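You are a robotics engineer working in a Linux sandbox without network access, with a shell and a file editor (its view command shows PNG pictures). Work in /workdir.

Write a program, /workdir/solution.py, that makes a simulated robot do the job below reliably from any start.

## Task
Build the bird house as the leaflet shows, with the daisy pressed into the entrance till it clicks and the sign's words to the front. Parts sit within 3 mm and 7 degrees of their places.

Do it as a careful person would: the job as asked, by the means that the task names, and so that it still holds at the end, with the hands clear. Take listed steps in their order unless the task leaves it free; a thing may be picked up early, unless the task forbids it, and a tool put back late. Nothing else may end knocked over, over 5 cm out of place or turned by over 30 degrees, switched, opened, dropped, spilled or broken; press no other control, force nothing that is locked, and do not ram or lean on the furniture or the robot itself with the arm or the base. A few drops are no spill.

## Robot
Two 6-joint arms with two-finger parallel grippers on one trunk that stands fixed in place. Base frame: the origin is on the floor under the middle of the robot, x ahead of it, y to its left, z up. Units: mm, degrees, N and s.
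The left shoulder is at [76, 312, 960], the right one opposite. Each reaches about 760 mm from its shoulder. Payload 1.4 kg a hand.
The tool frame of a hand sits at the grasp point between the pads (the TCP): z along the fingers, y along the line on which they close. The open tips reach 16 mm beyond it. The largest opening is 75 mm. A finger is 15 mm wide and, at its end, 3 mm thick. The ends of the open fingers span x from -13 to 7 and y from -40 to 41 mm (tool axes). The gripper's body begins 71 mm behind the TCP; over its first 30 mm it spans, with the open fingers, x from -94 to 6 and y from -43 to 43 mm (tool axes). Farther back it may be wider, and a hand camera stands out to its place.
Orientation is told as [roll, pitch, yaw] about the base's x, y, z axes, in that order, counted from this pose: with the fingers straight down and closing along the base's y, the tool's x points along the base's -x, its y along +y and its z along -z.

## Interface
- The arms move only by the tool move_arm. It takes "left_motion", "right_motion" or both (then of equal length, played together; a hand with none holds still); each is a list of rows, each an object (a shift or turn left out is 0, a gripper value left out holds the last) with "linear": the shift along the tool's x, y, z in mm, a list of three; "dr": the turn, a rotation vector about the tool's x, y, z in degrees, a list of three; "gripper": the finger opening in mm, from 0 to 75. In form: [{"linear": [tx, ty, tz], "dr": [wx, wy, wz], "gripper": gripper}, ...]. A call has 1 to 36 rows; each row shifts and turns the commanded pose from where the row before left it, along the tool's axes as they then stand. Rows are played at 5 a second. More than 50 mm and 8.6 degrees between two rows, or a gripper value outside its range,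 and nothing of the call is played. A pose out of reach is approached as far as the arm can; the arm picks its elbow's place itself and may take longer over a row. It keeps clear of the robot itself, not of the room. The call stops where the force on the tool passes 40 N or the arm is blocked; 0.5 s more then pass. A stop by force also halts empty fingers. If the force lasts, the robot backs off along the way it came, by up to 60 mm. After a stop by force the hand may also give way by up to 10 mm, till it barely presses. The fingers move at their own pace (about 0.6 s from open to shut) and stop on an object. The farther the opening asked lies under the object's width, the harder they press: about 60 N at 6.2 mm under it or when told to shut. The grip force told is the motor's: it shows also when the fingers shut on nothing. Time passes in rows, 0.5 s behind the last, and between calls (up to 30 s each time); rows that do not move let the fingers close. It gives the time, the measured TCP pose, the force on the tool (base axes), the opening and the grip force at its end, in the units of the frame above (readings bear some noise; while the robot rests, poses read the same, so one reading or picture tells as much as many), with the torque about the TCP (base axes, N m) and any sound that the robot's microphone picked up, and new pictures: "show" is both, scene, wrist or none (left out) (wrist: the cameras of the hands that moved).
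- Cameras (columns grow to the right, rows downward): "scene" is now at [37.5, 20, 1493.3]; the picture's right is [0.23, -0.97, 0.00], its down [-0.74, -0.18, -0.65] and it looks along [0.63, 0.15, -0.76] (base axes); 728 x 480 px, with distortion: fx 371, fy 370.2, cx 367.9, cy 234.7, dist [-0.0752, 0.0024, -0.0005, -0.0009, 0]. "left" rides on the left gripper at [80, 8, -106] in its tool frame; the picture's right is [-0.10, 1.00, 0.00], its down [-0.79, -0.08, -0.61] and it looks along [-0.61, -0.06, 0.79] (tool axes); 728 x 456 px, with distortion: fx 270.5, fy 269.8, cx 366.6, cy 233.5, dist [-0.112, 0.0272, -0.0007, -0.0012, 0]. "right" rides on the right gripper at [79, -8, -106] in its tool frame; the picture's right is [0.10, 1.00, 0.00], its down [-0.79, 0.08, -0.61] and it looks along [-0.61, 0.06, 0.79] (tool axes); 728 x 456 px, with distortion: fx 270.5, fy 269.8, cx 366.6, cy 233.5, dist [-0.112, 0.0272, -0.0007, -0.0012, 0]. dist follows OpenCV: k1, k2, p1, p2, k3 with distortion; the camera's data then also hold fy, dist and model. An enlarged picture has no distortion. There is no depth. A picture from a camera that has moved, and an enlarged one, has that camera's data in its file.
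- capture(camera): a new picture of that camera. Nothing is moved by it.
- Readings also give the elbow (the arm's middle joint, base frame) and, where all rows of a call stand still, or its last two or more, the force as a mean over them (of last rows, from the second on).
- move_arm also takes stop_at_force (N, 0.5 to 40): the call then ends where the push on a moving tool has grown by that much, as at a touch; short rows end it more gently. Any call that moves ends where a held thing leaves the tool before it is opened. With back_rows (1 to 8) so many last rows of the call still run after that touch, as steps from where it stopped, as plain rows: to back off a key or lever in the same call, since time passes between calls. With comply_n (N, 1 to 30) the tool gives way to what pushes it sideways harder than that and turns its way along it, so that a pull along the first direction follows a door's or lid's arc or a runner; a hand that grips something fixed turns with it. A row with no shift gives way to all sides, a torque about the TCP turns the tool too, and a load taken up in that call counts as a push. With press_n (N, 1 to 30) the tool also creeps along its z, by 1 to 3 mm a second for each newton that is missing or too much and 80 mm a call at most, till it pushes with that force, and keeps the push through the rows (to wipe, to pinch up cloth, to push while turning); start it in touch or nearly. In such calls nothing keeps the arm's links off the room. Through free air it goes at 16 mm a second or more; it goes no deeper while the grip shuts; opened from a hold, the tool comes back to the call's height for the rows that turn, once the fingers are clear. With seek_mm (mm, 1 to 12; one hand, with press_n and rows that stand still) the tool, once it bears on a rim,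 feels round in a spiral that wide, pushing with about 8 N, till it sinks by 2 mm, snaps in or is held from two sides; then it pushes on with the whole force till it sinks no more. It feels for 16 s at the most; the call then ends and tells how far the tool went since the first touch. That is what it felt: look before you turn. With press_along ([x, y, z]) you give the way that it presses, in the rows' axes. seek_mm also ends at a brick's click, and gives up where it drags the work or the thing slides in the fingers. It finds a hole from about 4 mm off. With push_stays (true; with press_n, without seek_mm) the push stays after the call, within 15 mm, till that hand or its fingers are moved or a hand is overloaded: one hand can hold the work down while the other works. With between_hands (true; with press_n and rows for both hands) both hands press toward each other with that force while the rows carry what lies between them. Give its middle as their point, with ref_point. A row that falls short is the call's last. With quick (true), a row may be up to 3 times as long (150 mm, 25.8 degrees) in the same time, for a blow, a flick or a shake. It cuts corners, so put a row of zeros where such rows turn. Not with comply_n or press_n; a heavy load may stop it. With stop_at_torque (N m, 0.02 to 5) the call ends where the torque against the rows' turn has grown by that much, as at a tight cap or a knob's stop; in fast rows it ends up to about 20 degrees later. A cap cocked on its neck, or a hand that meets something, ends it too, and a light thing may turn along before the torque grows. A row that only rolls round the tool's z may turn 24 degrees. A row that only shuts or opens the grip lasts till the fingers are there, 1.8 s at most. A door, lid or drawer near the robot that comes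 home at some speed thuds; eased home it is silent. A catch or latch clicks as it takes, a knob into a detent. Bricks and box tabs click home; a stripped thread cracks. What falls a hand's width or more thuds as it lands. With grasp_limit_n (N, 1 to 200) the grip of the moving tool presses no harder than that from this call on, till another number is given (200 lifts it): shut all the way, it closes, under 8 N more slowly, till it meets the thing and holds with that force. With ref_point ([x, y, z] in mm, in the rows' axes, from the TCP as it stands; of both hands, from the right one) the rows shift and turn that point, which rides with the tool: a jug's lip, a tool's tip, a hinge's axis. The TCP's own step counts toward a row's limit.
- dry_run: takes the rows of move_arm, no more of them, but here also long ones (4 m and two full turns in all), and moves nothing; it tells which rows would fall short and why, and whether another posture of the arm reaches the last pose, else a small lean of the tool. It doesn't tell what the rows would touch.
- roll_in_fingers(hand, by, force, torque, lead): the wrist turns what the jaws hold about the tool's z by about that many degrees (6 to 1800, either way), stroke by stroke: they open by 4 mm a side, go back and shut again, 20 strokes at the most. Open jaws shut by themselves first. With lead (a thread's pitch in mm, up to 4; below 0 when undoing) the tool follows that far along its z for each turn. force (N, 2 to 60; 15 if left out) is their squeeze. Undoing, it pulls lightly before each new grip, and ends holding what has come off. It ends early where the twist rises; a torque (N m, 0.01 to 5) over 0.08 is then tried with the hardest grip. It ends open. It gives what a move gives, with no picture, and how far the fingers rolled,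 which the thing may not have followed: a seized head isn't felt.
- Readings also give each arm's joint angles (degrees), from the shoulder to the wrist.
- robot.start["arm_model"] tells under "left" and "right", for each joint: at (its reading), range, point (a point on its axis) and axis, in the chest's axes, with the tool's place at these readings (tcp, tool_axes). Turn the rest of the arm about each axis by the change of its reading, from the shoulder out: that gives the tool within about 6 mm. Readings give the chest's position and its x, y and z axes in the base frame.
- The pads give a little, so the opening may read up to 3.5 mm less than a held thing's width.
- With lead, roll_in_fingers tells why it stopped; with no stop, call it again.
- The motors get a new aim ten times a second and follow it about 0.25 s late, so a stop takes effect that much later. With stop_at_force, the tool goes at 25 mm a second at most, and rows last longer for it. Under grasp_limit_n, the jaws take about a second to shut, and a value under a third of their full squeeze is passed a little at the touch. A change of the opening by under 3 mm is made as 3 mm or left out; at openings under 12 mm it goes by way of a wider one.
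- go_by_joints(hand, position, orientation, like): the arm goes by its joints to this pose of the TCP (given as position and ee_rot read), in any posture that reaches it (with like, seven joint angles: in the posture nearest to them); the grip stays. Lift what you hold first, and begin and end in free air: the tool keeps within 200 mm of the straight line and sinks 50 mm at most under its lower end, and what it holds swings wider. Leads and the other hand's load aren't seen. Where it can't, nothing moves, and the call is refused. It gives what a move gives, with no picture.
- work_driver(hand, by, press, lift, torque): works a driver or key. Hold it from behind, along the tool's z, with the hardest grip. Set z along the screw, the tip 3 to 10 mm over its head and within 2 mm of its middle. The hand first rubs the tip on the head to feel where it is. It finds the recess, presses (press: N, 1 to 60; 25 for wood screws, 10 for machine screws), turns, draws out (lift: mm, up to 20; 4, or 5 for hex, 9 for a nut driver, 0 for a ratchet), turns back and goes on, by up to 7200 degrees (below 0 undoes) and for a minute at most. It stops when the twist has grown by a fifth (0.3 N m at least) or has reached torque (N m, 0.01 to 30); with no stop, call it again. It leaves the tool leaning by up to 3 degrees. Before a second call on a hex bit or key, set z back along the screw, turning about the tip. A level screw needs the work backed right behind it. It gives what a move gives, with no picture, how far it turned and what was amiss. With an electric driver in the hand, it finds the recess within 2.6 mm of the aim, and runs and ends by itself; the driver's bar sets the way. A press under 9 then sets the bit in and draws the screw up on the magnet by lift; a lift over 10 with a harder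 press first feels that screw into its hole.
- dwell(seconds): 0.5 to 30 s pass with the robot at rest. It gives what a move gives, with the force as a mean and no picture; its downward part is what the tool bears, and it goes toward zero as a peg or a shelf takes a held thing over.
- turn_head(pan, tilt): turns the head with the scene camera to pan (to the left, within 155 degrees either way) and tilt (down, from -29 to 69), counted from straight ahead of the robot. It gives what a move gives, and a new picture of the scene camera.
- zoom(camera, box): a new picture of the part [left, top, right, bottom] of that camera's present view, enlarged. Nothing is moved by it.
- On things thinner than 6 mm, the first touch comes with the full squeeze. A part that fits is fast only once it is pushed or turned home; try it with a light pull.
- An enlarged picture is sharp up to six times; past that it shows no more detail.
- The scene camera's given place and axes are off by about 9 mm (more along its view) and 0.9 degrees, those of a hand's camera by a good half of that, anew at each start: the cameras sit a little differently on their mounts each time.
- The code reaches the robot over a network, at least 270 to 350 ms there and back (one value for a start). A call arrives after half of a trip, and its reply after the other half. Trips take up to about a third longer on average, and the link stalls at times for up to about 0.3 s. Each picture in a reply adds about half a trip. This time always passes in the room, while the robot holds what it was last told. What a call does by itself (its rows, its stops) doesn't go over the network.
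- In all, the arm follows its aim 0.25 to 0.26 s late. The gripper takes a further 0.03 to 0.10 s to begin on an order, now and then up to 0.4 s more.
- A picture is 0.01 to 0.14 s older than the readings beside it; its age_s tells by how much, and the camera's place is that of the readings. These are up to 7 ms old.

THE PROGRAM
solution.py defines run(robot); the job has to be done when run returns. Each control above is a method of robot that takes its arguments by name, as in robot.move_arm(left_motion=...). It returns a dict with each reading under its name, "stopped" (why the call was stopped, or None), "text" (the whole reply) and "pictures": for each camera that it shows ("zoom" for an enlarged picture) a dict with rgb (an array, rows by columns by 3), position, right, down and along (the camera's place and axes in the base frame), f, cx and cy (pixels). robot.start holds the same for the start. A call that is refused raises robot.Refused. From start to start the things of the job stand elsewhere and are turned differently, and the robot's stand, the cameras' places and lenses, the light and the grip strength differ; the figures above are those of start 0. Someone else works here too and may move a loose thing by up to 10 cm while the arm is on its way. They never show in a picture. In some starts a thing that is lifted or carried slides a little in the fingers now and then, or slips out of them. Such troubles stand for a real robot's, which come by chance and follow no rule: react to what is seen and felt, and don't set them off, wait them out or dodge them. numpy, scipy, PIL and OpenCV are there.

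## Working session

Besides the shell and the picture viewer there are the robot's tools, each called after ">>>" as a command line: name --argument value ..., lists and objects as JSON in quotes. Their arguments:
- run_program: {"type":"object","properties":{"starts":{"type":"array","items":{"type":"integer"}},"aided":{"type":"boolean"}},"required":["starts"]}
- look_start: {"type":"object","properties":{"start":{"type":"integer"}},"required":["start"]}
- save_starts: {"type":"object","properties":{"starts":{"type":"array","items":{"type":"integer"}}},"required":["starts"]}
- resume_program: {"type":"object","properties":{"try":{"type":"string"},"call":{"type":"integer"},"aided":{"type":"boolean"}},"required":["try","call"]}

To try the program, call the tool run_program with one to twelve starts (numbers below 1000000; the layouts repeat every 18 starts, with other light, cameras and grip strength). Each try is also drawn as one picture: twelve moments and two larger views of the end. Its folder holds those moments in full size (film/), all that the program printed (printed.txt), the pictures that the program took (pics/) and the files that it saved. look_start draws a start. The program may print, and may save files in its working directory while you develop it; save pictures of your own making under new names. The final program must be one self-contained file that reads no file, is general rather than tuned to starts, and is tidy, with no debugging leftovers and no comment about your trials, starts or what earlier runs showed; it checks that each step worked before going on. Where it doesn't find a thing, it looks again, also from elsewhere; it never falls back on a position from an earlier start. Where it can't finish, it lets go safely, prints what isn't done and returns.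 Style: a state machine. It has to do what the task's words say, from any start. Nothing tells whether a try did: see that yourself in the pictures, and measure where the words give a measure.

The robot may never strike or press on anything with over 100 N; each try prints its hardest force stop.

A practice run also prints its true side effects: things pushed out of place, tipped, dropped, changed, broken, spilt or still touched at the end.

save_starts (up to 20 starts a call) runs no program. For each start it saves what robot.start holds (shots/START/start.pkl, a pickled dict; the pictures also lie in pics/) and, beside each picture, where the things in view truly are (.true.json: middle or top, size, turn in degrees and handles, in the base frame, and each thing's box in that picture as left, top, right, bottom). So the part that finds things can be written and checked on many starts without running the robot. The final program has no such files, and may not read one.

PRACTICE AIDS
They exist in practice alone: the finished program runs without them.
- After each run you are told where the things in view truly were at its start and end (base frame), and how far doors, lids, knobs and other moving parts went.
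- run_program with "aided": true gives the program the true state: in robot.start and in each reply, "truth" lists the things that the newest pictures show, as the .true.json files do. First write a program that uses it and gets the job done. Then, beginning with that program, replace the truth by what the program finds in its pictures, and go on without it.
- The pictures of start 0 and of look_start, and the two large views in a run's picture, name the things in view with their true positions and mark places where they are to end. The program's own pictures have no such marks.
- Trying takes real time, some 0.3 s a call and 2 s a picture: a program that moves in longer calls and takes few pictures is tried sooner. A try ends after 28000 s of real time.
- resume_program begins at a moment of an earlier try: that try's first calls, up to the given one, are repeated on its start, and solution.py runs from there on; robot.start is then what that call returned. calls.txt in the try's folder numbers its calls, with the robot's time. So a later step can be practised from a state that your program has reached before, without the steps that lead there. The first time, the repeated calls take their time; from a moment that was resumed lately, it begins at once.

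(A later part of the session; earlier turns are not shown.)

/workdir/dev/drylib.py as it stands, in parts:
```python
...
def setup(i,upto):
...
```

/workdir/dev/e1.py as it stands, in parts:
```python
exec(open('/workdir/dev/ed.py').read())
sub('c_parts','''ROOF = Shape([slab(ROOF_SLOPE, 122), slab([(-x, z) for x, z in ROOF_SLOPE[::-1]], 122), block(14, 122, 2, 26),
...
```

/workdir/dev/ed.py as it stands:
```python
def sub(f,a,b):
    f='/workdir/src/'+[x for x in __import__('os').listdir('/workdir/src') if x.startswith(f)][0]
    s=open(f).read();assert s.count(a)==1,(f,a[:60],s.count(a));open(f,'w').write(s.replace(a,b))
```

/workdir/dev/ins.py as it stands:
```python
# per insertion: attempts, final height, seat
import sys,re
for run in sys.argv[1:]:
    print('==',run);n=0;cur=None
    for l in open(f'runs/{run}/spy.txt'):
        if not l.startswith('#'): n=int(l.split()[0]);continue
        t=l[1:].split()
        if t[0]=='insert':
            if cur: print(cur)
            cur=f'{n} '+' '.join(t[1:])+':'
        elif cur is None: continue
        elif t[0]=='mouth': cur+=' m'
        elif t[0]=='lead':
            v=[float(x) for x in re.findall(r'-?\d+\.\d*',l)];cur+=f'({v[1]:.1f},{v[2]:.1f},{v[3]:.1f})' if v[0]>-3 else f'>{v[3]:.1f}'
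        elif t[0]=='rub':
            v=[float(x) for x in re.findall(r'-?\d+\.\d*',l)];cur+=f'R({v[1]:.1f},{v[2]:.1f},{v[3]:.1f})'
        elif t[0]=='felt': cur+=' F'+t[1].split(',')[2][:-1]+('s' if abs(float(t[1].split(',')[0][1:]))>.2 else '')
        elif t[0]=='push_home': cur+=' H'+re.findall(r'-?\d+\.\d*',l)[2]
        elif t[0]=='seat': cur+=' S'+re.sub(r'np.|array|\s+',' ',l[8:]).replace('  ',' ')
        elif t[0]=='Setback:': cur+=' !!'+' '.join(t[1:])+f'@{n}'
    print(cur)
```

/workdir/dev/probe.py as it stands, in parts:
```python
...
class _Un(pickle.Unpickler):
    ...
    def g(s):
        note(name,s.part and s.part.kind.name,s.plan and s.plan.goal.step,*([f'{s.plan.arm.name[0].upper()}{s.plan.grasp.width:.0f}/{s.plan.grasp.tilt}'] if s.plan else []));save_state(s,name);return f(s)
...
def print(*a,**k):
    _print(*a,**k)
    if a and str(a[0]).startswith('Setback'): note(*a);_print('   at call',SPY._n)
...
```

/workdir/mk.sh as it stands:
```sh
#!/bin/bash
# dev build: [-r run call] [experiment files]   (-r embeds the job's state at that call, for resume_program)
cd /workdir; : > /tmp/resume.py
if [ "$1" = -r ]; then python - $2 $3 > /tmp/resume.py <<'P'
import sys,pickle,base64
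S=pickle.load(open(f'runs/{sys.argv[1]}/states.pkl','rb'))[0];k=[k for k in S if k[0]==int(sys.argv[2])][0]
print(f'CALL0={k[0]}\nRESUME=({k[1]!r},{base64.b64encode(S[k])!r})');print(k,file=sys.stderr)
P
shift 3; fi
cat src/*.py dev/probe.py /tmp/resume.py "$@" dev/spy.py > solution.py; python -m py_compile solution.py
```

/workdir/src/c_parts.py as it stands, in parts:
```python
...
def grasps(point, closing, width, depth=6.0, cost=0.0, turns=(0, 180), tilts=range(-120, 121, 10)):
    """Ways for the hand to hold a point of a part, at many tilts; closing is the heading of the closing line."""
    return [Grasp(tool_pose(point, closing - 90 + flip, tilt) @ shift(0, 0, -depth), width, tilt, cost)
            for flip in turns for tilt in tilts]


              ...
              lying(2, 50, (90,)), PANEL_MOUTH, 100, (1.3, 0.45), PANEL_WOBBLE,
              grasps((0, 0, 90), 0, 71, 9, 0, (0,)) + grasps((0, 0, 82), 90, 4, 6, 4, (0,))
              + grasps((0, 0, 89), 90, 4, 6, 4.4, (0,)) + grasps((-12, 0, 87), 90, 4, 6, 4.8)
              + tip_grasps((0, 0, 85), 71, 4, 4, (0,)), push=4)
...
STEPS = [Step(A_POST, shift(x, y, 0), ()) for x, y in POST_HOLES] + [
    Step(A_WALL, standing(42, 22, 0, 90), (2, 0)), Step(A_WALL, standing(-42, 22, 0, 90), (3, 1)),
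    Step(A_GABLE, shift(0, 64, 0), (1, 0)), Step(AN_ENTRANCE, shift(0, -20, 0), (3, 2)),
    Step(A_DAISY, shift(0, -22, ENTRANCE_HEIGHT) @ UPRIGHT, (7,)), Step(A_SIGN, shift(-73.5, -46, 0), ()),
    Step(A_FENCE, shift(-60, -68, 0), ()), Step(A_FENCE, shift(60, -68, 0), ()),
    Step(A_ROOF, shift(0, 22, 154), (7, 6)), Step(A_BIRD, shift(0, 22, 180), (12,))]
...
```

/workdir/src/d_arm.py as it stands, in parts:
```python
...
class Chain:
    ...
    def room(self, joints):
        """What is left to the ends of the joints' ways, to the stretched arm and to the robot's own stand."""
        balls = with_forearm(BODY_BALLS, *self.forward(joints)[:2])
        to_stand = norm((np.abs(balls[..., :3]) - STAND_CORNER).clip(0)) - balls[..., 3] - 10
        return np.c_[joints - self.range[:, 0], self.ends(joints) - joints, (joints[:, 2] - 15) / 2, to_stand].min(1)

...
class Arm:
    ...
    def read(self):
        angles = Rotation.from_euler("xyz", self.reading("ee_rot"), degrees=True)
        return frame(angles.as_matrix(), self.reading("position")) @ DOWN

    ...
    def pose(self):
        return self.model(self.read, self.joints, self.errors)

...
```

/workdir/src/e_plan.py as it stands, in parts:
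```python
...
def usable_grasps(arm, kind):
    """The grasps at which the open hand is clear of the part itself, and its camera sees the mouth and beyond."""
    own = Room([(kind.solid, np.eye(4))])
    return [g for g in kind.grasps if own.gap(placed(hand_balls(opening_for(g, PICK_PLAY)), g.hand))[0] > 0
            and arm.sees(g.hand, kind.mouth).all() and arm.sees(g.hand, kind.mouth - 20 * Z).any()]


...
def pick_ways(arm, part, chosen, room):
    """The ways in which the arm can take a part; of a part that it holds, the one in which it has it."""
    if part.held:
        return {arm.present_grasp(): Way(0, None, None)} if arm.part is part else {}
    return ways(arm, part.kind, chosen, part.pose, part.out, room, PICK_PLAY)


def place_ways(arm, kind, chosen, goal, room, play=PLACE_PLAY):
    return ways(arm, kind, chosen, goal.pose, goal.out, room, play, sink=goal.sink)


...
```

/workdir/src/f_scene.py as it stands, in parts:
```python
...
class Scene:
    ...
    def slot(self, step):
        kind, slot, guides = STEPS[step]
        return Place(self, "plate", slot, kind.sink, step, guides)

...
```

```bash
cd /workdir; cat > dev/t46.py <<'E'
exec(open('/workdir/dev/drylib.py').read())
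for i in map(int,sys.argv[2:]):
    step=int(sys.argv[1]);job=setup(i,step);sc=job.scene;goal=sc.slot(step);kind=STEPS[step].kind
    print(i,'plate',sc.bases['plate'][:2,3].round(),'left',sc.bases['left'][:2,3].round())
    for part in [p for p in sc.parts if p.kind is kind and p.step is None]:
      for arm in job.hands:
        us=[g for g in usable_grasps(arm,kind) if g.width>60 and not g.low];room=arm.room(part)
        a=pick_ways(arm,part,us,room);b=place_ways(arm,kind,us,goal,room)
        print('  ',part.pose[:2,3].round(),arm.name,'usable',sorted(g.tilt for g in us),'pick',sorted((g.tilt,round(w.cost,1)) for g,w in a.items()),'place',sorted((g.tilt,round(w.cost,1)) for g,w in b.items()))
E
python dev/t46.py 4 3 12 0 2>&1 | sed 's/np.float64//g'
```

```text
3 plate [425.  30.] left [329. 306.]
   [312. 372.] left usable [-120, -110, -100, -90, -80, -70, -60, -50, -40, -30, -20, -10, 0, 10, 20, 30, 40, 50] pick [(0, (0.6)), (10, (0.3)), (20, (0.5))] place [(30, (2.6)), (40, (1.7)), (50, (1.6))]
   [312. 372.] right usable [-120, -110, -100, -90, -80, -70, -60, -50, -40, -30, -20, -10, 0, 10, 20, 30, 40, 50] pick [] place [(30, (2.2)), (40, (1.7)), (50, (1.6))]
   [307. 242.] left usable [-120, -110, -100, -90, -80, -70, -60, -50, -40, -30, -20, -10, 0, 10, 20, 30, 40, 50] pick [(0, (0.5)), (10, (0.3)), (20, (0.6))] place [(30, (2.6)), (40, (1.7)), (50, (1.6))]
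   [307. 242.] right usable [-120, -110, -100, -90, -80, -70, -60, -50, -40, -30, -20, -10, 0, 10, 20, 30, 40, 50] pick [] place [(30, (2.2)), (40, (1.7)), (50, (1.6))]
12 plate [424.  30.] left [337. 345.]
   [315. 409.] left usable [-120, -110, -100, -90, -80, -70, -60, -50, -40, -30, -20, -10, 0, 10, 20, 30, 40, 50] pick [(0, (0.6)), (10, (0.3)), (20, (0.5))] place [(30, (2.5)), (40, (1.7)), (50, (1.6))]
   [315. 409.] right usable [-120, -110, -100, -90, -80, -70, -60, -50, -40, -30, -20, -10, 0, 10, 20, 30, 40, 50] pick [] place [(30, (2.2)), (40, (1.7)), (50, (1.6))]
   [319. 279.] left usable [-120, -110, -100, -90, -80, -70, -60, -50, -40, -30, -20, -10, 0, 10, 20, 30, 40, 50] pick [(0, (0.6)), (10, (0.3)), (20, (0.4))] place [(30, (2.5)), (40, (1.7)), (50, (1.6))]
   [319. 279.] right usable [-120, -110, -100, -90, -80, -70, -60, -50, -40, -30, -20, -10, 0, 10, 20, 30, 40, 50] pick [] place [(30, (2.2)), (40, (1.7)), (50, (1.6))]
0 plate [430.  30.] left [475. 328.]
   [462. 395.] left usable [-120, -110, -100, -90, -80, -70, -60, -50, -40, -30, -20, -10, 0, 10, 20, 30, 40, 50] pick [(0, (1.6)), (10, (0.4)), (20, (0.3)), (30, (0.3)), (40, (0.3)), (50, (0.3))] place [(30, (3.2)), (40, (1.7)), (50, (1.6))]
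   [462. 395.] right usable [-120, -110, -100, -90, -80, -70, -60, -50, -40, -30, -20, -10, 0, 10, 20, 30, 40, 50] pick [] place [(30, (2.4)), (40, (1.7)), (50, (1.6))]
   [449. 265.] left usable [-120, -110, -100, -90, -80, -70, -60, -50, -40, -30, -20, -10, 0, 10, 20, 30, 40, 50] pick [(0, (1.0)), (10, (0.4)), (20, (0.3)), (30, (0.3)), (40, (0.3)), (50, (0.4))] place [(30, (3.2)), (40, (1.7)), (50, (1.6))]
   [449. 265.] right usable [-120, -110, -100, -90, -80, -70, -60, -50, -40, -30, -20, -10, 0, 10, 20, 30, 40, 50] pick [] place [(30, (2.4)), (40, (1.7)), (50, (1.6))]
```

```bash
cd /workdir; python - <<'E'
exec(open('/workdir/dev/ed.py').read())
sub('c_parts','''              grasps((0, 0, 90), 0, 71, 9, 0, (0,)) + grasps((0, 0, 82), 90, 4, 6, 4, (0,))
''','''              grasps((0, 0, 90), 0, 71, 9, 0, (0,), range(-60, 61, 5)) + grasps((0, 0, 82), 90, 4, 6, 4, (0,))
''')
E
python dev/t46.py 4 3 12 2>&1 | sed 's/np.float64//g; s/usable.*pick/pick/';python dev/t46.py 5 3 12 2>&1 | sed 's/np.float64//g; s/usable.*pick/pick/'
```

```text
3 plate [425.  30.] left [329. 306.]
   [312. 372.] left pick [(-5, (1.1)), (0, (0.6)), (5, (0.4)), (10, (0.3)), (15, (0.3)), (20, (0.5)), (25, (1.3))] place [(30, (2.6)), (35, (1.9)), (40, (1.7)), (45, (1.6)), (50, (1.6)), (55, (1.6))]
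   [312. 372.] right pick [] place [(30, (2.2)), (35, (1.8)), (40, (1.7)), (45, (1.6)), (50, (1.6)), (55, (1.6))]
   [307. 242.] left pick [(-5, (1.1)), (0, (0.5)), (5, (0.4)), (10, (0.3)), (15, (0.4)), (20, (0.6)), (25, (2.5))] place [(30, (2.6)), (35, (1.9)), (40, (1.7)), (45, (1.6)), (50, (1.6)), (55, (1.6))]
   [307. 242.] right pick [] place [(30, (2.2)), (35, (1.8)), (40, (1.7)), (45, (1.6)), (50, (1.6)), (55, (1.6))]
12 plate [424.  30.] left [337. 345.]
   [315. 409.] left pick [(-5, (1.1)), (0, (0.6)), (5, (0.4)), (10, (0.3)), (15, (0.3)), (20, (0.5)), (25, (1.0))] place [(30, (2.5)), (35, (1.9)), (40, (1.7)), (45, (1.6)), (50, (1.6)), (55, (1.6))]
   [315. 409.] right pick [] place [(30, (2.2)), (35, (1.8)), (40, (1.7)), (45, (1.6)), (50, (1.6)), (55, (1.6))]
   [319. 279.] left pick [(-5, (1.1)), (0, (0.6)), (5, (0.4)), (10, (0.3)), (15, (0.3)), (20, (0.4)), (25, (0.8))] place [(30, (2.5)), (35, (1.9)), (40, (1.7)), (45, (1.6)), (50, (1.6)), (55, (1.6))]
   [319. 279.] right pick [] place [(30, (2.2)), (35, (1.8)), (40, (1.7)), (45, (1.6)), (50, (1.6)), (55, (1.6))]
3 plate [425.  30.] left [329. 306.]
   [307. 242.] left pick [(-5, (1.1)), (0, (0.5)), (5, (0.4)), (10, (0.3)), (15, (0.4)), (20, (0.6)), (25, (2.5))] place [(-40, (2.0)), (-35, (2.0)), (-30, (2.1)), (-25, (2.1)), (-20, (2.2)), (-15, (2.4)), (25, (2.6)), (30, (2.0)), (35, (1.8)), (40, (1.7)), (45, (2.6))]
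   [307. 242.] right pick [] place [(35, (3.1)), (40, (1.8)), (45, (1.7)), (50, (1.7)), (55, (1.6))]
12 plate [424.  30.] left [337. 345.]
   [319. 279.] left pick [(-5, (1.1)), (0, (0.6)), (5, (0.4)), (10, (0.3)), (15, (0.3)), (20, (0.4)), (25, (0.8))] place [(-50, (2.4)), (-45, (1.9)), (-40, (2.0)), (-35, (2.0)), (-30, (2.1)), (-25, (2.1)), (-20, (2.3)), (-15, (2.4)), (25, (2.5)), (30, (2.0)), (35, (1.8)), (40, (1.7)), (45, (1.7)), (50, (2.2))]
   [319. 279.] right pick [] place [(35, (2.7)), (40, (1.8)), (45, (1.7)), (50, (1.6)), (55, (1.6))]
```

```bash
cd /workdir; ./mk.sh
```

```text
(no output)
```

>>> run_program --starts '[9,10,14,15,16,17]'

```text
start 9: the program ran to its end; ended at 1190 s after 653 calls; force stops 0; side effects: none; picture: runs/031_start9/film.png
truly, at the start (base frame, mm): lawn plate middle [477.0, -12.0, 758.0], turned 6.0 degrees; corner post middle [381.0, 370.0, 812.0], turned -84.0 degrees; corner post middle [388.0, 300.0, 812.0], turned -84.0 degrees; corner post middle [395.0, 230.0, 812.0], turned -84.0 degrees; corner post middle [402.0, 161.0, 812.0], turned -84.0 degrees; side wall middle [475.0, 339.0, 806.0], turned -84.0 degrees; side wall middle [488.0, 209.0, 806.0], turned -84.0 degrees; plain gable middle [584.0, 350.0, 833.0], turned -84.0 degrees; entrance gable middle [597.0, 220.0, 833.0], turned -84.0 degrees; pitched roof middle [559.0, -237.0, 802.0], turned -88.0 degrees; picket fence middle [368.0, -202.0, 782.0], turned -88.0 degrees; picket fence middle [370.0, -302.0, 782.0], turned -88.0 degrees; garden sign middle [452.0, -380.0, 800.0], turned -88.0 degrees; wooden bird middle [605.0, -391.0, 778.0], turned -162.0 degrees; daisy ring middle [426.0, -289.0, 768.0], turned -77.0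 degrees; roof board middle [480.0, -284.0, 759.0], turned -88.0 degrees
truly, at the end (base frame, mm): lawn plate middle [430.0, 21.0, 758.0], turned -91.0 degrees; corner post middle [409.0, -20.0, 811.0], turned -93.0 degrees; corner post middle [411.0, 64.0, 811.0], turned 91.0 degrees; entrance gable middle [410.0, 22.0, 843.0], turned -92.0 degrees; pitched roof middle [451.0, 21.0, 900.0], turned -91.0 degrees; picket fence middle [363.0, 82.0, 780.0], turned -91.0 degrees; picket fence middle [361.0, -38.0, 780.0], turned -91.0 degrees; garden sign middle [386.0, 95.0, 798.0], turned -92.0 degrees; wooden bird middle [451.0, 22.0, 957.0], turned -91.0 degrees; daisy ring middle [405.0, 22.0, 850.0], turned -75.0 degrees; art brush middle [340.0, -590.0, 755.0], turned -90.0 degrees; gel swatch tile middle [440.0, -500.0, 751.0], turned -90.0 degrees; gel swatch tile middle [440.0, -590.0, 751.0], turned -90.0 degrees; gel pot lid middle [450.0, -730.0, 783.0], turned -90.0 degrees; gel pot middle [450.0, -730.0, 768.0], turned -90.0 degrees; blue t-shirt middle [421.0, 793.0, 782.0], its own corners (two of the hem, then the upper outer ends) [[426.0, 714.0, 751.0], [417.0, 786.0, 751.0], [519.0, 842.0, 751.0], [344.0, 738.0, 751.0]], the middle of its top edge [443.0, 877.0, 755.0], 21% lying open
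truly, parts that move: thirty second key slides from 0 (shut) to 2 (open) mm: -0 at the start, -0 to -0 on the way, -0 at the end; sixty second key slides from 0 (shut) to 2 (open) mm: -0 at the start, -0 to -0 on the way, -0 at the end
The bird house is built.
cpu 96.746888701 calls 653 t 1187.6

start 10: the program ran to its end; ended at 1207 s after 671 calls; force stops 0; side effects: none; picture: runs/031_start10/film.png
truly, at the start (base frame, mm): lawn plate middle [501.0, 76.0, 758.0], turned -93.0 degrees; corner post middle [386.0, 466.0, 812.0], turned -95.0 degrees; corner post middle [380.0, 396.0, 812.0], turned -95.0 degrees; corner post middle [375.0, 327.0, 812.0], turned -95.0 degrees; corner post middle [369.0, 257.0, 812.0], turned -95.0 degrees; side wall middle [473.0, 419.0, 806.0], turned -95.0 degrees; side wall middle [462.0, 289.0, 806.0], turned -95.0 degrees; plain gable middle [582.0, 410.0, 833.0], turned -95.0 degrees; entrance gable middle [572.0, 281.0, 833.0], turned -95.0 degrees; pitched roof middle [584.0, -189.0, 802.0], turned -88.0 degrees; picket fence middle [393.0, -155.0, 782.0], turned -88.0 degrees; picket fence middle [396.0, -255.0, 782.0], turned -88.0 degrees; garden sign middle [478.0, -332.0, 800.0], turned -88.0 degrees; wooden bird middle [624.0, -337.0, 778.0], turned -149.0 degrees; daisy ring middle [473.0, -212.0, 768.0], turned -177.0 degrees; art brush middle [340.0, -540.0, 755.0], turned -90.0 degrees
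truly, at the end (base frame, mm): lawn plate middle [432.0, 34.0, 758.0], turned -92.0 degrees; corner post middle [411.0, -7.0, 811.0], turned -92.0 degrees; corner post middle [497.0, 74.0, 811.0], turned -93.0 degrees; corner post middle [494.0, -10.0, 811.0], turned -92.0 degrees; corner post middle [414.0, 77.0, 811.0], turned -92.0 degrees; side wall middle [456.0, 76.0, 816.0], turned 177.0 degrees; side wall middle [453.0, -9.0, 816.0], turned 178.0 degrees; plain gable middle [496.0, 31.0, 843.0], turned -92.0 degrees; entrance gable middle [412.0, 34.0, 843.0], turned -92.0 degrees; pitched roof middle [454.0, 32.0, 900.0], turned -92.0 degrees; picket fence middle [366.0, 97.0, 780.0], turned -92.0 degrees; picket fence middle [362.0, -24.0, 780.0], turned -92.0 degrees; garden sign middle [388.0, 109.0, 798.0], turned -92.0 degrees; wooden bird middle [454.0, 34.0, 957.0], turned -91.0 degrees; daisy ring middle [407.0, 34.0, 850.0], turned 88.0 degrees; art brush middle [340.0, -540.0, 755.0], turned -90.0 degrees
truly, parts that move: thirty second key slides from 0 (shut) to 2 (open) mm: -0 at the start, -0 to -0 on the way, -0 at the end
The bird house is built.
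cpu 100.934406462 calls 671 t 1204.8

start 14: the program ran to its end; ended at 24 s after 20 calls; force stops 0; side effects: none; picture: runs/031_start14/film.png
truly, at the start (base frame, mm): lawn plate middle [472.0, 0.0, 758.0], turned -171.0 degrees; corner post middle [380.0, 410.0, 812.0], turned -91.0 degrees; corner post middle [379.0, 340.0, 812.0], turned -91.0 degrees; corner post middle [379.0, 270.0, 812.0], turned -91.0 degrees; corner post middle [378.0, 200.0, 812.0], turned -91.0 degrees; side wall middle [469.0, 369.0, 806.0], turned -91.0 degrees; side wall middle [468.0, 239.0, 806.0], turned -91.0 degrees; plain gable middle [579.0, 368.0, 833.0], turned -91.0 degrees; entrance gable middle [578.0, 238.0, 833.0], turned -91.0 degrees; pitched roof middle [575.0, -250.0, 802.0], turned -90.0 degrees; picket fence middle [385.0, -210.0, 782.0], turned -90.0 degrees; picket fence middle [385.0, -310.0, 782.0], turned -90.0 degrees; garden sign middle [465.0, -390.0, 800.0], turned -90.0 degrees; wooden bird middle [644.0, -379.0, 778.0], turned -170.0 degrees; daisy ring middle [380.0, -409.0, 768.0], turned 0.0 degrees; art brush middle [340.0, -590.0, 755.0], turned -90.0 degrees
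truly, at the end (base frame, mm): lawn plate middle [472.0, 0.0, 758.0], turned -171.0 degrees; corner post middle [380.0, 410.0, 812.0], turned -91.0 degrees; corner post middle [379.0, 340.0, 812.0], turned -91.0 degrees; corner post middle [379.0, 270.0, 812.0], turned -91.0 degrees; corner post middle [378.0, 200.0, 812.0], turned -91.0 degrees; side wall middle [469.0, 369.0, 806.0], turned -91.0 degrees; side wall middle [468.0, 239.0, 806.0], turned -91.0 degrees; plain gable middle [579.0, 368.0, 833.0], turned -91.0 degrees; entrance gable middle [578.0, 238.0, 833.0], turned -91.0 degrees; pitched roof middle [575.0, -250.0, 802.0], turned -90.0 degrees; picket fence middle [385.0, -210.0, 782.0], turned -90.0 degrees; picket fence middle [385.0, -310.0, 782.0], turned -90.0 degrees; garden sign middle [465.0, -390.0, 800.0], turned -90.0 degrees; wooden bird middle [644.0, -379.0, 778.0], turned -170.0 degrees; daisy ring middle [380.0, -409.0, 768.0], turned 0.0 degrees; art brush middle [340.0, -590.0, 755.0], turned -90.0 degrees
Setback: the plate is not to be seen.
   at call 5
Setback: the plate is not to be seen.
   at call 8
Setback: the plate is not to be seen.
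   at call 11
Setback: the plate is not to be seen.
   at call 14
Setback: the plate is not to be seen.
   at call 17
Setback: the plate is not to be seen.
   at call 20
Not done: post, post, post, post, side wall, side wall, plain gable, entrance gable, daisy, sign, fence, fence, roof, bird.
cpu 3.379655368 calls 20 t 22.2

start 15: the program ran to its end; ended at 1603 s after 872 calls; force stops 1, the hardest at 41 N; side effects: none; picture: runs/031_start15/film.png
truly, at the start (base frame, mm): lawn plate middle [369.0, 77.0, 758.0], turned 71.0 degrees; corner post middle [285.0, 460.0, 812.0], turned -90.0 degrees; corner post middle [285.0, 390.0, 812.0], turned -90.0 degrees; corner post middle [285.0, 320.0, 812.0], turned -90.0 degrees; corner post middle [285.0, 250.0, 812.0], turned -90.0 degrees; side wall middle [375.0, 420.0, 806.0], turned -90.0 degrees; side wall middle [375.0, 290.0, 806.0], turned -90.0 degrees; plain gable middle [485.0, 420.0, 833.0], turned -90.0 degrees; entrance gable middle [485.0, 290.0, 833.0], turned -90.0 degrees; pitched roof middle [494.0, -174.0, 802.0], turned -89.0 degrees; picket fence middle [304.0, -137.0, 782.0], turned -89.0 degrees; picket fence middle [306.0, -237.0, 782.0], turned -89.0 degrees; garden sign middle [387.0, -316.0, 800.0], turned -89.0 degrees; wooden bird middle [506.0, -348.0, 778.0], turned -14.0 degrees; daisy ring middle [371.0, -95.0, 768.0], turned -90.0 degrees; roof board middle [415.0, -220.0, 759.0], turned -89.0 degrees
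truly, at the end (base frame, mm): lawn plate middle [434.0, 45.0, 758.0], turned -89.0 degrees; corner post middle [413.0, 87.0, 811.0], turned -180.0 degrees; corner post middle [414.0, 3.0, 811.0], turned -179.0 degrees; entrance gable middle [414.0, 44.0, 843.0], turned -90.0 degrees; pitched roof middle [455.0, 45.0, 900.0], turned -89.0 degrees; picket fence middle [365.0, 105.0, 780.0], turned -89.0 degrees; picket fence middle [366.0, -15.0, 780.0], turned -90.0 degrees; garden sign middle [387.0, 118.0, 798.0], turned -90.0 degrees; wooden bird middle [456.0, 46.0, 957.0], turned -90.0 degrees; daisy ring middle [408.0, 44.0, 850.0], turned 90.0 degrees; art brush middle [240.0, -540.0, 755.0], turned -90.0 degrees; gel swatch tile middle [340.0, -540.0, 751.0], turned -90.0 degrees; gel swatch tile middle [340.0, -450.0, 751.0], turned -90.0 degrees; gel pot lid middle [350.0, -680.0, 783.0], turned -90.0 degrees; gel pot middle [350.0, -680.0, 768.0], turned -90.0 degrees; thirty second key middle [507.0, -509.0, 849.0], slid to -0.0 (shut 0.0, open 2.0)
truly, parts that move: thirty second key slides from 0 (shut) to 2 (open) mm: -0 at the start, -0 to -0 on the way, -0 at the end; sixty second key slides from 0 (shut) to 2 (open) mm: -0 at the start, -0 to -0 on the way, -0 at the end
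The bird house is built.
cpu 146.405374594 calls 872 t 1600.9

start 16: the program ran to its end; ended at 1406 s after 744 calls; force stops 0; side effects: none; picture: runs/031_start16/film.png
truly, at the start (base frame, mm): lawn plate middle [418.0, -63.0, 758.0], turned 5.0 degrees; corner post middle [289.0, 336.0, 812.0], turned -93.0 degrees; corner post middle [286.0, 266.0, 812.0], turned -93.0 degrees; corner post middle [282.0, 196.0, 812.0], turned -93.0 degrees; corner post middle [279.0, 126.0, 812.0], turned -93.0 degrees; side wall middle [377.0, 292.0, 806.0], turned -93.0 degrees; side wall middle [371.0, 162.0, 806.0], turned -93.0 degrees; plain gable middle [487.0, 286.0, 833.0], turned -93.0 degrees; entrance gable middle [481.0, 156.0, 833.0], turned -93.0 degrees; pitched roof middle [462.0, -291.0, 802.0], turned -94.0 degrees; picket fence middle [275.0, -239.0, 782.0], turned -94.0 degrees; picket fence middle [268.0, -339.0, 782.0], turned -94.0 degrees; garden sign middle [343.0, -424.0, 800.0], turned -94.0 degrees; wooden bird middle [521.0, -451.0, 778.0], turned -134.0 degrees; daisy ring middle [326.0, -338.0, 768.0], turned -20.0 degrees; wall board middle [394.0, 226.0, 763.0], turned -93.0 degrees
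truly, at the end (base frame, mm): lawn plate middle [438.0, -25.0, 758.0], turned -88.0 degrees; corner post middle [420.0, -68.0, 811.0], turned -178.0 degrees; corner post middle [501.0, 19.0, 811.0], turned 0.0 degrees; corner post middle [417.0, 16.0, 811.0], turned -176.0 degrees; plain gable middle [502.0, -24.0, 843.0], turned -88.0 degrees; entrance gable middle [418.0, -26.0, 843.0], turned -88.0 degrees; pitched roof middle [459.0, -25.0, 900.0], turned -88.0 degrees; picket fence middle [368.0, 32.0, 780.0], turned -88.0 degrees; picket fence middle [372.0, -88.0, 780.0], turned 92.0 degrees; garden sign middle [390.0, 46.0, 798.0], turned -88.0 degrees; wooden bird middle [459.0, -23.0, 957.0], turned -89.0 degrees; daisy ring middle [413.0, -26.0, 850.0], turned -88.0 degrees; art brush middle [240.0, -640.0, 755.0], turned -90.0 degrees; gel swatch tile middle [340.0, -550.0, 751.0], turned -90.0 degrees; gel swatch tile middle [340.0, -640.0, 751.0], turned -90.0 degrees; blue t-shirt middle [321.0, 743.0, 782.0], its own corners (two of the hem, then the upper outer ends) [[325.0, 664.0, 751.0], [317.0, 736.0, 751.0], [419.0, 792.0, 751.0], [244.0, 688.0, 751.0]], the middle of its top edge [343.0, 827.0, 755.0], 21% lying open
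truly, parts that move: thirty second key slides from 0 (shut) to 2 (open) mm: -0 at the start, -0 to -0 on the way, -0 at the end; sixty second key slides from 0 (shut) to 2 (open) mm: -0 at the start, -0 to -0 on the way, -0 at the end
Setback: the bird is not where it was.
   at call 662
Setback: the bird is not where it was.
   at call 674
The bird house is built.
cpu 122.986666222 calls 744 t 1404.2

start 17: the program ran to its end; ended at 1290 s after 699 calls; force stops 0; side effects: none; picture: runs/031_start17/film.png
truly, at the start (base frame, mm): lawn plate middle [375.0, 7.0, 758.0], turned -99.0 degrees; corner post middle [277.0, 422.0, 812.0], turned -90.0 degrees; corner post middle [277.0, 352.0, 812.0], turned -90.0 degrees; corner post middle [278.0, 282.0, 812.0], turned -90.0 degrees; corner post middle [278.0, 212.0, 812.0], turned -90.0 degrees; side wall middle [367.0, 383.0, 806.0], turned -90.0 degrees; side wall middle [368.0, 253.0, 806.0], turned -90.0 degrees; plain gable middle [477.0, 384.0, 833.0], turned -90.0 degrees; entrance gable middle [478.0, 254.0, 833.0], turned -90.0 degrees; pitched roof middle [475.0, -231.0, 802.0], turned -84.0 degrees; picket fence middle [282.0, -210.0, 782.0], turned -84.0 degrees; picket fence middle [292.0, -310.0, 782.0], turned -84.0 degrees; garden sign middle [379.0, -382.0, 800.0], turned -84.0 degrees; wooden bird middle [514.0, -388.0, 778.0], turned -173.0 degrees; daisy ring middle [359.0, -200.0, 768.0], turned -170.0 degrees; roof board middle [399.0, -284.0, 759.0], turned -84.0 degrees
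truly, at the end (base frame, mm): lawn plate middle [429.0, 31.0, 758.0], turned -90.0 degrees; corner post middle [410.0, -11.0, 811.0], turned 179.0 degrees; corner post middle [409.0, 73.0, 811.0], turned 3.0 degrees; entrance gable middle [410.0, 31.0, 843.0], turned -90.0 degrees; pitched roof middle [450.0, 31.0, 900.0], turned -90.0 degrees; picket fence middle [361.0, -30.0, 780.0], turned -90.0 degrees; picket fence middle [361.0, 90.0, 780.0], turned 90.0 degrees; garden sign middle [384.0, 103.0, 798.0], turned -90.0 degrees; wooden bird middle [450.0, 32.0, 957.0], turned -91.0 degrees; daisy ring middle [404.0, 31.0, 850.0], turned 90.0 degrees; art brush middle [240.0, -590.0, 755.0], turned -90.0 degrees; gel swatch tile middle [340.0, -500.0, 751.0], turned -90.0 degrees; gel swatch tile middle [340.0, -590.0, 751.0], turned -90.0 degrees; gel pot lid middle [350.0, -730.0, 783.0], turned -90.0 degrees; gel pot middle [350.0, -730.0, 768.0], turned -90.0 degrees; thirty second key middle [507.0, -559.0, 849.0], slid to -0.0 (shut 0.0, open 2.0)
truly, parts that move: thirty second key slides from 0 (shut) to 2 (open) mm: -0 at the start, -0 to -0 on the way, -0 at the end; sixty second key slides from 0 (shut) to 2 (open) mm: -0 at the start, -0 to -0 on the way, -0 at the end
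The bird house is built.
cpu 100.256217718 calls 699 t 1287.6
```

```bash
cd /workdir; cat runs/031_start14/vision.txt | cut -c1-170 | head; ls runs/031_start14/pics; grep -n "stopped=stopped" runs/031_start15/spy.txt | cut -c1-400; grep -E "^# (pick|turn_plate|set_right|Setback|search|stow)" runs/031_start15/spy.txt | tr '\n' ' '; echo; for s in 9 10 16 17; do grep -E "^# (pick|turn_plate|set_right|Setback|search|stow)" runs/031_start$s/spy.txt | sed 's/# //; s/pick //' | tr '\n' ';'; echo; done; python dev/ins.py 031_start9 031_start10 031_start15 031_start16 031_start17 | cut -c1-220
```

```text
4 plate sup=0.43 n=211 d=[-2.26  2.6  -5.76 -0.15  0.23  3.38] at=[455.5  -2.4 760.2] yaw=-170.6 up=1.00
5 plate sup=0.16 n=211 d=[  3.43 -10.22  -2.18   0.02  -0.3    3.64] at=[502.1  -3.9 763.8] yaw=9.6 up=1.00
7 plate sup=0.44 n=227 d=[-2.19  2.32 -8.05 -0.45  0.84 -2.64] at=[458.6  -1.8 757.9] yaw=-170.6 up=1.00
8 plate sup=0.18 n=227 d=[  2.38 -10.14  -1.57  -0.25  -0.41   3.49] at=[504.1  -3.9 764.4] yaw=9.5 up=1.00
10 plate sup=0.43 n=211 d=[-2.28  2.46 -7.7  -0.48  0.77  3.26] at=[455.5  -2.2 758.3] yaw=-170.7 up=1.00
11 plate sup=0.16 n=211 d=[  2.58 -10.24  -3.05   0.09  -0.05   3.47] at=[501.3  -4.  763. ] yaw=9.5 up=1.00
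13 plate sup=0.43 n=211 d=[-0.82  2.21 -8.55 -0.47  0.61  3.37] at=[457.   -2.1 757.5] yaw=-170.6 up=1.00
14 plate sup=0.16 n=211 d=[ 4.26 -1.73 -0.55  0.22 -0.11  3.45] at=[406.9  -4.7 765.4] yaw=-170.5 up=1.00
16 plate sup=0.43 n=212 d=[-0.59  2.09 -5.29 -0.23  0.4  -2.58] at=[457.   -1.9 760.7] yaw=-170.6 up=1.00
17 plate sup=0.18 n=227 d=[  2.87 -10.09  -2.14  -0.34  -0.34   3.51] at=[504.6  -3.8 763.9] yaw=9.5 up=1.00
000_left.json
000_left.png
000_right.json
000_right.png
000_scene.json
000_scene.png
004_scene.json
004_scene.png
005_zoom.json
005_zoom.png
006_zoom.json
006_zoom.png
007_scene.json
007_scene.png
008_zoom.json
008_zoom.png
009_zoom.json
009_zoom.png
010_scene.json
010_scene.png
011_zoom.json
011_zoom.png
012_zoom.json
012_zoom.png
013_scene.json
013_scene.png
014_zoom.json
014_zoom.png
015_zoom.json
015_zoom.png
016_scene.json
016_scene.png
017_zoom.json
017_zoom.png
018_zoom.json
018_zoom.png
019_scene.json
019_scene.png
020_zoom.json
020_zoom.png
021_zoom.json
021_zoom.png
429:316 move_arm {'left_motion': 1} t=588.4 p=[374.7, 418.2, 862.2] r=[-1.5, -36.6, -0.3] f=[-0.7, 0.8, 1.0] gap=74.9 g=0.0 stopped=stopped in row 1 (left hand): the force on the tool passed its limit at 41 N (the readings are from after the stop); the commanded pose is now the measured one {'stops so far': '1, the hardest at 41 N'}stops so far: 1, the hardest at 41 N | stopped in row 1 (left hand
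# pick post 2 L20/20 # turn_plate post None # turn_plate post None # pick post 0 L20/30 # pick post 1 L20/30 # pick post 3 L20/30 # pick side wall 4 L71/40 # pick side wall 5 L71/35 # pick plain gable 6 L71/40 # pick entrance gable 7 L71/30 # pick daisy 8 R30/-20 # pick sign 9 R48/50 # pick fence None R5/40 # pick fence 10 L64/40 # pick fence 11 R5/40 # pick roof 12 R14/40 # set_right roof None # pick bird None R14/20 # pick bird 13 R53/40 # set_right bird None # set_right bird None 
post 3 L20/30;turn_plate post None;post 0 L20/30;post 1 L20/30;post 2 L20/30;side wall 4 L71/40;side wall 5 L71/40;plain gable 6 L71/40;entrance gable 7 L71/30;daisy 8 R30/-20;sign 9 R48/50;fence 10 R64/35;fence 11 R64/35;roof 12 R14/40;set_right roof None;bird 13 R14/40;
post 3 L20/30;turn_plate post None;post 0 L20/30;post 1 L20/20;post 2 L20/30;side wall 4 L71/40;side wall 5 L71/40;plain gable 6 L71/40;entrance gable 7 L71/30;daisy 8 R30/-10;sign 9 R48/50;fence 10 R64/40;fence 11 R64/35;roof 12 R14/40;bird 13 R14/40;
post 3 L20/20;turn_plate post None;post 0 R20/30;post 1 L20/20;post 2 L20/30;side wall 4 L71/40;side wall 5 L71/35;plain gable 6 L71/40;entrance gable 7 L71/40;daisy 8 R30/-20;sign 9 R6/10;fence None R5/30;fence 10 L64/40;fence 11 R5/30;roof 12 R14/30;bird 13 R53/30;Setback: the bird is not where it was.;bird 13 R53/40;Setback: the bird is not where it was.;bird 13 R14/40;set_right bird None;
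post 3 L20/20;turn_plate post None;post 0 L20/20;post 1 L20/20;post 2 L20/30;side wall 4 L71/35;side wall 5 L71/35;plain gable 6 L71/40;entrance gable 7 L71/30;daisy 8 R30/-20;sign 9 R48/50;fence 10 R64/-30;fence 11 R5/40;roof 12 R14/40;set_right roof None;bird 13 R53/40;
== 031_start9
67 post 3 L20/30: m m(0.7,-0.2,-2.3)>-2.8R(0.2,0.5,-5.3) H-0. S ( True_, ([-0. , -0. , -0.1, 0.1, -0.4, 0.7]))  m
130 post 0 L20/30: m m(0.1,0.0,-3.0)>-4.9 H1.1 S ( True_, ([-0. , -0. , -0.3, -0. , 0.2, 0.6]))  m
164 post 1 L20/30: m m(0.2,0.7,-2.1)>-4.3 H-0.1 S ( True_, ([-0.1, 0.2, -0.4, 0.1, 0.1, 0.5]))  m
196 post 2 L20/30: m m(0.2,-0.1,-2.8)>-5.1 H0. S ( True_, ([ 0.7, 0.3, 0.1, -0.1, -0.4, 0. ]))  m
231 side wall 4 L71/40: m m(-0.3,0.5,-2.3)>-3.4 H24.7 S ( True_, ([-0.7, 0.5, 0.1, 0.7, 0. , 0.3]))  m
275 side wall 5 L71/40: m m(-0.9,-0.5,-1.8)>-3.4 H26.6 S ( True_, ([-1.2, 0.6, 0.1, -0.1, -0.2, 0.7]))  m
316 plain gable 6 L71/40: m m(-0.7,0.3,-4.9)>-7.7 H3.4 S ( True_, ([-0.2, -0. , 0.3, 0.5, 0.1, 0.4]))  m
361 entrance gable 7 L71/30: m(-0.2,-0.2,-2.7)>-5.0 H5.1 S ( True_, ([-0.9, 0. , 0.4, 0.2, -0. , -0.2]))  m
407 daisy 8 R30/-20: m m(0.5,-0.2,-2.0)>-5.5 m
452 sign 9 R48/50: m m(0.7,0.9,-2.3)>-4.6 H0.3 S ( True_, ([ 0.7, 0.4, 0. , -1. , 0.2, -1.1]))  m
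488 fence 10 R64/35: m m(0.5,0.1,-1.8)>-5.1 H0.2 S ( True_, ([-0.3, 0.1, 0.1, -1.4, -0. , 0. ]))  m
522 fence 11 R64/35: m m(-0.6,0.4,-0.3)R(0.2,-0.1,-6.5) H-0.1 S ( True_, ([-0.5, -0.3, -0.3, -0.7, -0.1, -0.1]))  m
559 roof 12 R14/40: m m m m m(-0.7,-0.5,-3.3)>-5.3 H3.3 S ( True_, ([-0.4, -2.9, 0.7, 0.1, -0.2, -0.2]))  m
627 bird 13 R14/40: m m(-0.4,-0.0,-2.7)>-4.7 H0.6 S ( True_, ([-0.1, -0.2, 0. , -0.3, 0.8, 0.2])) 
== 031_start10
66 post 3 L20/30: m m(-0.3,-0.1,-2.9)>-5.5 H-0.9 S ( True_, ([-0.2, -0.1, -0.6, -0.1, 0.3, 0.3]))  m
123 post 0 L20/30: m m m(0.1,-0.3,-1.6)>-1.2R(3.4,-2.2,-0.0) F-1.2 m F-0.8 F-0.8 m F-1.1(-0.5,-0.8,-4.7)>-6.9 H0.8 S ( True_, ([-0.1, 0.2, -0.2, -0. , -0.2, -0.3]))  m
173 post 1 L20/20: m m(0.3,-0.3,-3.9)>-7.4 H0.1 S ( True_, ([-0.1, 0.4, -0.4, -0.1, 0.2, -0.6]))  m
208 post 2 L20/30: m m(0.1,-0.8,-2.2)>-4.9 H0.4 S ( True_, ([-0.1, 0.2, -0.2, 0. , 0.3, 0. ]))  m
243 side wall 4 L71/40: m m m(0.4,0.4,-2.1)>-5.3 H26.8 S ( True_, ([-1. , 0.1, -0.1, -0.6, -0.6, 0.8]))  m
288 side wall 5 L71/40: m m(0.8,-0.7,-2.1)>-4.7 H25.9 S ( True_, ([-0.9, 0.2, -0.3, -0.9, -0.2, 1.1]))  m
328 plain gable 6 L71/40: m m(-1.3,0.7,-2.0)>-5.6 H6.3 S ( True_, ([ 0.3, 0.2, -0.3, -0.1, 0.3, 0.4]))  m
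377 entrance gable 7 L71/30: m m(-0.9,-0.2,-2.5)>-6.1 H1.6 S ( True_, ([ 0.3, 0.4, 0.2, 0.2, -0.1, -0.1]))  m
425 daisy 8 R30/-10: m m(-0.6,0.5,-2.6)>-5.3 m
467 sign 9 R48/50: m m m m(-1.9,-0.1,0.4)R(-2.2,2.6,-0.1) F0.4 m F0.2(-1.0,-0.2,-0.3)R(-2.0,1.3,-0.4) F0.2 m F0.4(-0.6,-0.2,-1.5)>-4.9 H-0.1 S ( True_, ([ 0.3, 0.1, 0.1, -0.5, 0.3, 0.1]))  m
524 fence 10 R64/40: m m(0.1,-0.4,-1.9)>-5.9 H-0.1 S ( True_, ([ 0.5, -0.4, 0.1, -0.8, -0.1, 0.1]))  m
559 fence 11 R64/35: m m(-0.2,-0.1,-2.6)>-4.5 H0.1 S ( True_, ([-0.3, -0.6, 0. , -0.9, 0. , 0. ]))  m
594 roof 12 R14/40: m m(-0.6,-0.8,-1.5)>-2.3R(0.9,0.9,-5.2) H2.7 S ( True_, ([-0.4, -0.7, 0.4, 0.2, -0.2, -0.1]))  m
636 bird 13 R14/40: m m m m(0.7,-0.2,-3.5)>-5.9 H1.6 S ( True_, ([ 0.5, 0.3, -0.1, -0.2, 0.9, 0.6])) 
== 031_start15
68 post 2 L20/20: m m(-0.3,0.0,-1.6)>-4.5 H-0.2 S ( True_, ([-0.1, -0. , -0.3, -0.2, 0. , 0.3]))  m
146 post 0 L20/30: m m m(0.6,0.6,-0.5)R(0.7,1.5,-1.0) F-0.5 m F-0.8(-0.1,1.7,0.0)R(-0.2,2.3,-0.3) F-0.8s m F-0.4s F-0.4s m F-0.1(0.3,1.0,-0.5)R(1.0,2.5,-0.6) F-0.1 m F-0.6(-0.3,2.3,0.9)R(0.2,0.7,-4.1) H0. S ( True_, ([ 0
209 post 1 L20/30: m m(0.2,0.1,-2.2)>-6.0 H-0.1 S ( True_, ([-0.1, -0.1, -0.2, -0. , 0.3, 0.7]))  m
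244 post 3 L20/30: m m(0.1,-0.4,-2.7)>-5.6 H-0. S ( True_, ([-0.1, 0.4, -0.6, -0.1, 0.4, -0.2]))  m
278 side wall 4 L71/40: m(-0.3,-0.9,-1.8)>-4.7 H22.3 S ( True_, ([ 0.8, 0.2, -0.2, -0.3, 0.4, -0.8]))  m
321 side wall 5 L71/35: m m(0.2,0.1,-1.7)>-5.3 H16.8 S ( True_, ([ 0.9, 0.6, -0.3, -0.1, 0.7, -0.9]))  m
368 plain gable 6 L71/40: m m(-2.1,-3.5,1.7) F1.7 m F1.9(-2.9,-4.6,-0.0) F1.9 m F1.7(-0.2,-0.3,-2.9)>-5.2 H2.6 S ( True_, ([-0.1, 0. , 0.1, 0.4, -0.2, -0.2]))  m
425 entrance gable 7 L71/30: m m(-0.6,-0.2,-2.3)>-5.2 H5.2 S ( True_, ([-0.2, -0. , 0.4, 0.1, 0.1, -0.4]))  m
477 daisy 8 R30/-20: m m(1.2,-0.9,-0.3)R(0.7,1.6,-0.6) F-0.3 m F-0.2(0.8,-0.6,-2.2)>-4.6 m
527 sign 9 R48/50: m m(0.1,-0.0,-1.7)>-4.3 H0.2 S ( True_, ([ 0.1, 0.2, 0.1, -0.8, 0.3, 0.3]))  m
567 fence None R5/40: m m(-1.5,0.6,0.3)R(-3.4,-0.2,-0.4) F0.3 m F0.4(0.4,0.6,-1.5)>-2.1R(1.1,0.0,-6.7) H0.2 S ( True_, ([ 0. , 0.4, 0.2, -3.7, -0. , -0.1]))  m
615 fence 10 L64/40: m m(0.6,0.8,-2.9)>-4.6 H0.4 S ( True_, ([ 0. , 0.5, -0. , -0.5, -0. , 0.3]))  m
650 fence 11 R5/40: m m m(0.1,0.1,-2.8)>-6.8 H-1. S ( True_, ([-0. , -0.2, 0.1, 3.6, 0.1, 0.1]))  m
693 roof 12 R14/40: m(0.7,-0.4,-0.7)>-4.1 H3.4 S ( True_, ([-0.6, -1.7, 0.1, 0.1, 0.2, -0.8]))  m
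747 bird None R14/20: m m(-0.1,-0.9,-2.6)>-4.8 H-1.2 S ( True_, ([ 0.6, -0.1, 0. , -0.1, -0.5, 3.5]))  m
786 bird 13 R53/40: m m(-0.3,-0.6,-0.1)R(-0.6,-0.9,-0.3) F-0.1 m F-0.1 F-0.1 m F-0.2(-0.1,0.3,-0.5)R(-0.1,-0.3,1.0) F-0.2 m F0.0(0.7,0.4,-0.1)R(-0.3,-0.5,0.2) F-0.1 m F-0.2(-0.1,0.1,-2.9)>-5.2 H1.2 S ( True_, ([ 0.2, 1.3
== 031_start16
67 post 3 L20/20: m m(1.5,0.8,0.0)R(0.7,-0.1,-4.6) H-1.2 S ( True_, ([ 0.1, -0.4, -0.5, 0. , 0.1, 0.6]))  m
132 post 0 R20/30: m m(0.7,-0.2,-2.3)>-3.0R(0.5,0.3,-6.1) H-0.5 S ( True_, ([ 0.7, -0.2, 0.1, 0.2, -0.6, 0.3]))  m
167 post 1 L20/20: m m(1.0,1.4,-1.5)>-4.2 H1.8 S ( True_, ([-0.4, -0.1, -0.1, 0.1, 0.3, -0.2]))  m
205 post 2 L20/30: m m(-0.7,-0.4,-0.7)>-0.3R(0.4,-0.2,-9.2) H-0.2 S ( True_, ([-0.2, -0.2, -0.2, 0. , 0.6, -0. ]))  m
242 side wall 4 L71/40: m(0.8,-0.2,-0.5) F-0.5 m F-0.0(1.5,-0.7,1.4) F1.3 m F1.5(-0.2,-1.4,2.5) F1.5 m F1.3(0.7,-0.2,-2.8)>-5.4 H22. S ( True_, ([-1. , 0. , 0.2, 0.3, -0.3, 0.4]))  m
296 side wall 5 L71/35: m m(0.2,-1.1,2.0) F2.0 m F2.2(0.4,-1.2,-2.9)>-5.9 H25.1 S ( True_, ([-0.8, 0.4, -0.2, -0.2, -0.4, 1.1]))  m
346 plain gable 6 L71/40: m m(-1.1,-3.2,1.6) F1.6 m F1.5(-1.2,-1.6,0.1) F1.5 m F2.1(-0.6,-0.5,-1.6)>-5.8 H2.5 S ( True_, ([ 0.1, -0.4, 0.1, 0.3, 0.3, 0.2]))  m
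401 entrance gable 7 L71/40: m m(-0.6,-0.8,-3.8)>-6.6 H2.8 S ( True_, ([ 0.3, -0.2, 0.2, 0.4, -0.2, 0.1]))  m
450 daisy 8 R30/-20: m m(1.2,-0.2,-2.8)>-5.9 m
495 sign 9 R6/10: m m(0.5,0.3,-3.4)>-5.8 H-1.2 S ( True_, ([ 0.4, 0.2, -0.5, -0.2, 0.2, -0.6]))  m
529 fence None R5/30: m m(-0.3,-0.0,-1.3)>-4.3 H0. S ( True_, ([ 0.3, -0.2, 0.1, 0.1, -0.1, -0.1]))  m
564 fence 10 L64/40: m m(0.7,-0.8,-0.8)>-5.8 H0. S ( True_, ([ 0.2, -0.2, 0.2, -1.5, -0. , 0.3]))  m
599 fence 11 R5/30: m m(-0.6,-0.2,-2.0)>-5.2 H0.3 S ( True_, ([ 0.2, -0.1, 0.2, 0.1, -0.2, -0.3]))  m
634 roof 12 R14/30: m(0.3,-0.9,-1.7)>-4.3 H1.7 S ( True_, ([ 0.8, -1.3, 2. , 0.1, 0.2, 0.9]))  !!the bird is not where it was.@662 !!the bird is not where it was.@674 m
696 bird 13 R14/40: m m m(0.7,-0.1,-3.8)>-5.1 H2.5 S ( True_, ([ 0.2, 1.1, -0.1, 0.1, 0.4, -0.3])) 
== 031_start17
67 post 3 L20/20: m m(-0.9,0.5,-0.8)>-1.1R(0.4,0.3,-7.7) H-0.2 S ( True_, ([ 0.1, 0.2, -0.5, -0.1, -0.1, -0.1]))  m
132 post 0 L20/20: m(1.2,-0.4,-2.8)>-6.2 H-0.5 S ( True_, ([ 0.2, 0. , -0.4, 0.1, -0.4, -0.1]))  m
164 post 1 L20/20: m m(-0.6,-1.4,-1.6)>-2.1R(-0.1,-1.3,-7.3) H0.5 S ( True_, ([ 0.1, -0.1, -0.5, -0.1, 0.1, -0.4]))  m
201 post 2 L20/30: m m(0.7,-0.3,-2.4)>-6.6 H-0.9 S ( True_, ([ 0.2, -0.1, -0.2, 0. , 0.3, -0.1]))  m
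236 side wall 4 L71/35: m m(-0.5,-1.1,-1.7)>-2.9 F-2.9 m F-2.8(-0.3,-0.3,-1.8)>-4.7 H23.9 S ( True_, ([ 1. , 0.4, -0.1, -0.4, 0.6, -0.6]))  m
286 side wall 5 L71/35: m m(-0.3,-0.4,-2.7)>-5.5 H28.6 S ( True_, ([ 0.1, 0.3, -0.1, -0.2, 0.1, 0.1]))  m
327 plain gable 6 L71/40: m m m m(0.3,-1.2,-0.4) F-0.4 m F-0.4(-0.4,-0.2,-0.9)>-2.7 F-0.4 m F-0.2(0.1,0.1,-4.5)>-7.1 H2.5 S ( True_, ([ 0.2, 0.4, -0.3, 0.5, 0.3, 0.2]))  m
389 entrance gable 7 L71/30: m m(-1.0,0.2,-3.2)>-5.7 H3. S ( True_, ([-0.1, 0. , 0.3, 0.2, -0. , -0.8]))  m
444 daisy 8 R30/-20: m m m(-0.5,0.2,-1.6)>-5.4 m
492 sign 9 R48/50: m m(0.7,0.4,-0.8)>-5.4 H0.4 S ( True_, ([ 0.7, 0.1, 0.2, -0.9, 0.3, 1.1]))  m
527 fence 10 R64/-30: m m(0.1,-0.6,-3.0)>-4.8 H0.6 S ( True_, ([ 0.3, -0.2, -0.3, 0. , -0.4, -0.1]))  m
560 fence 11 R5/40: m m(0.6,0.7,-2.1)>-4.4 H0.6 S ( True_, ([-0.4, 0.1, 0.1, 1.6, 0.1, 0.2]))  m
596 roof 12 R14/40: m m(-0.1,-0.4,0.4)R(-1.5,-0.2,-8.1) H2.5 S ( True_, ([-1. , -0.9, 0.9, -0.1, -0.4, -0.4]))  m
664 bird 13 R53/40: m m(-0.7,0.4,1.4)R(-1.2,0.4,-0.3) F1.4 m F1.5(-0.5,0.1,-2.3)>-4.1 H0.6 S ( True_, ([ 0.3, 0.4, -1. , 1.3, -0.6, -2.3])) 
```

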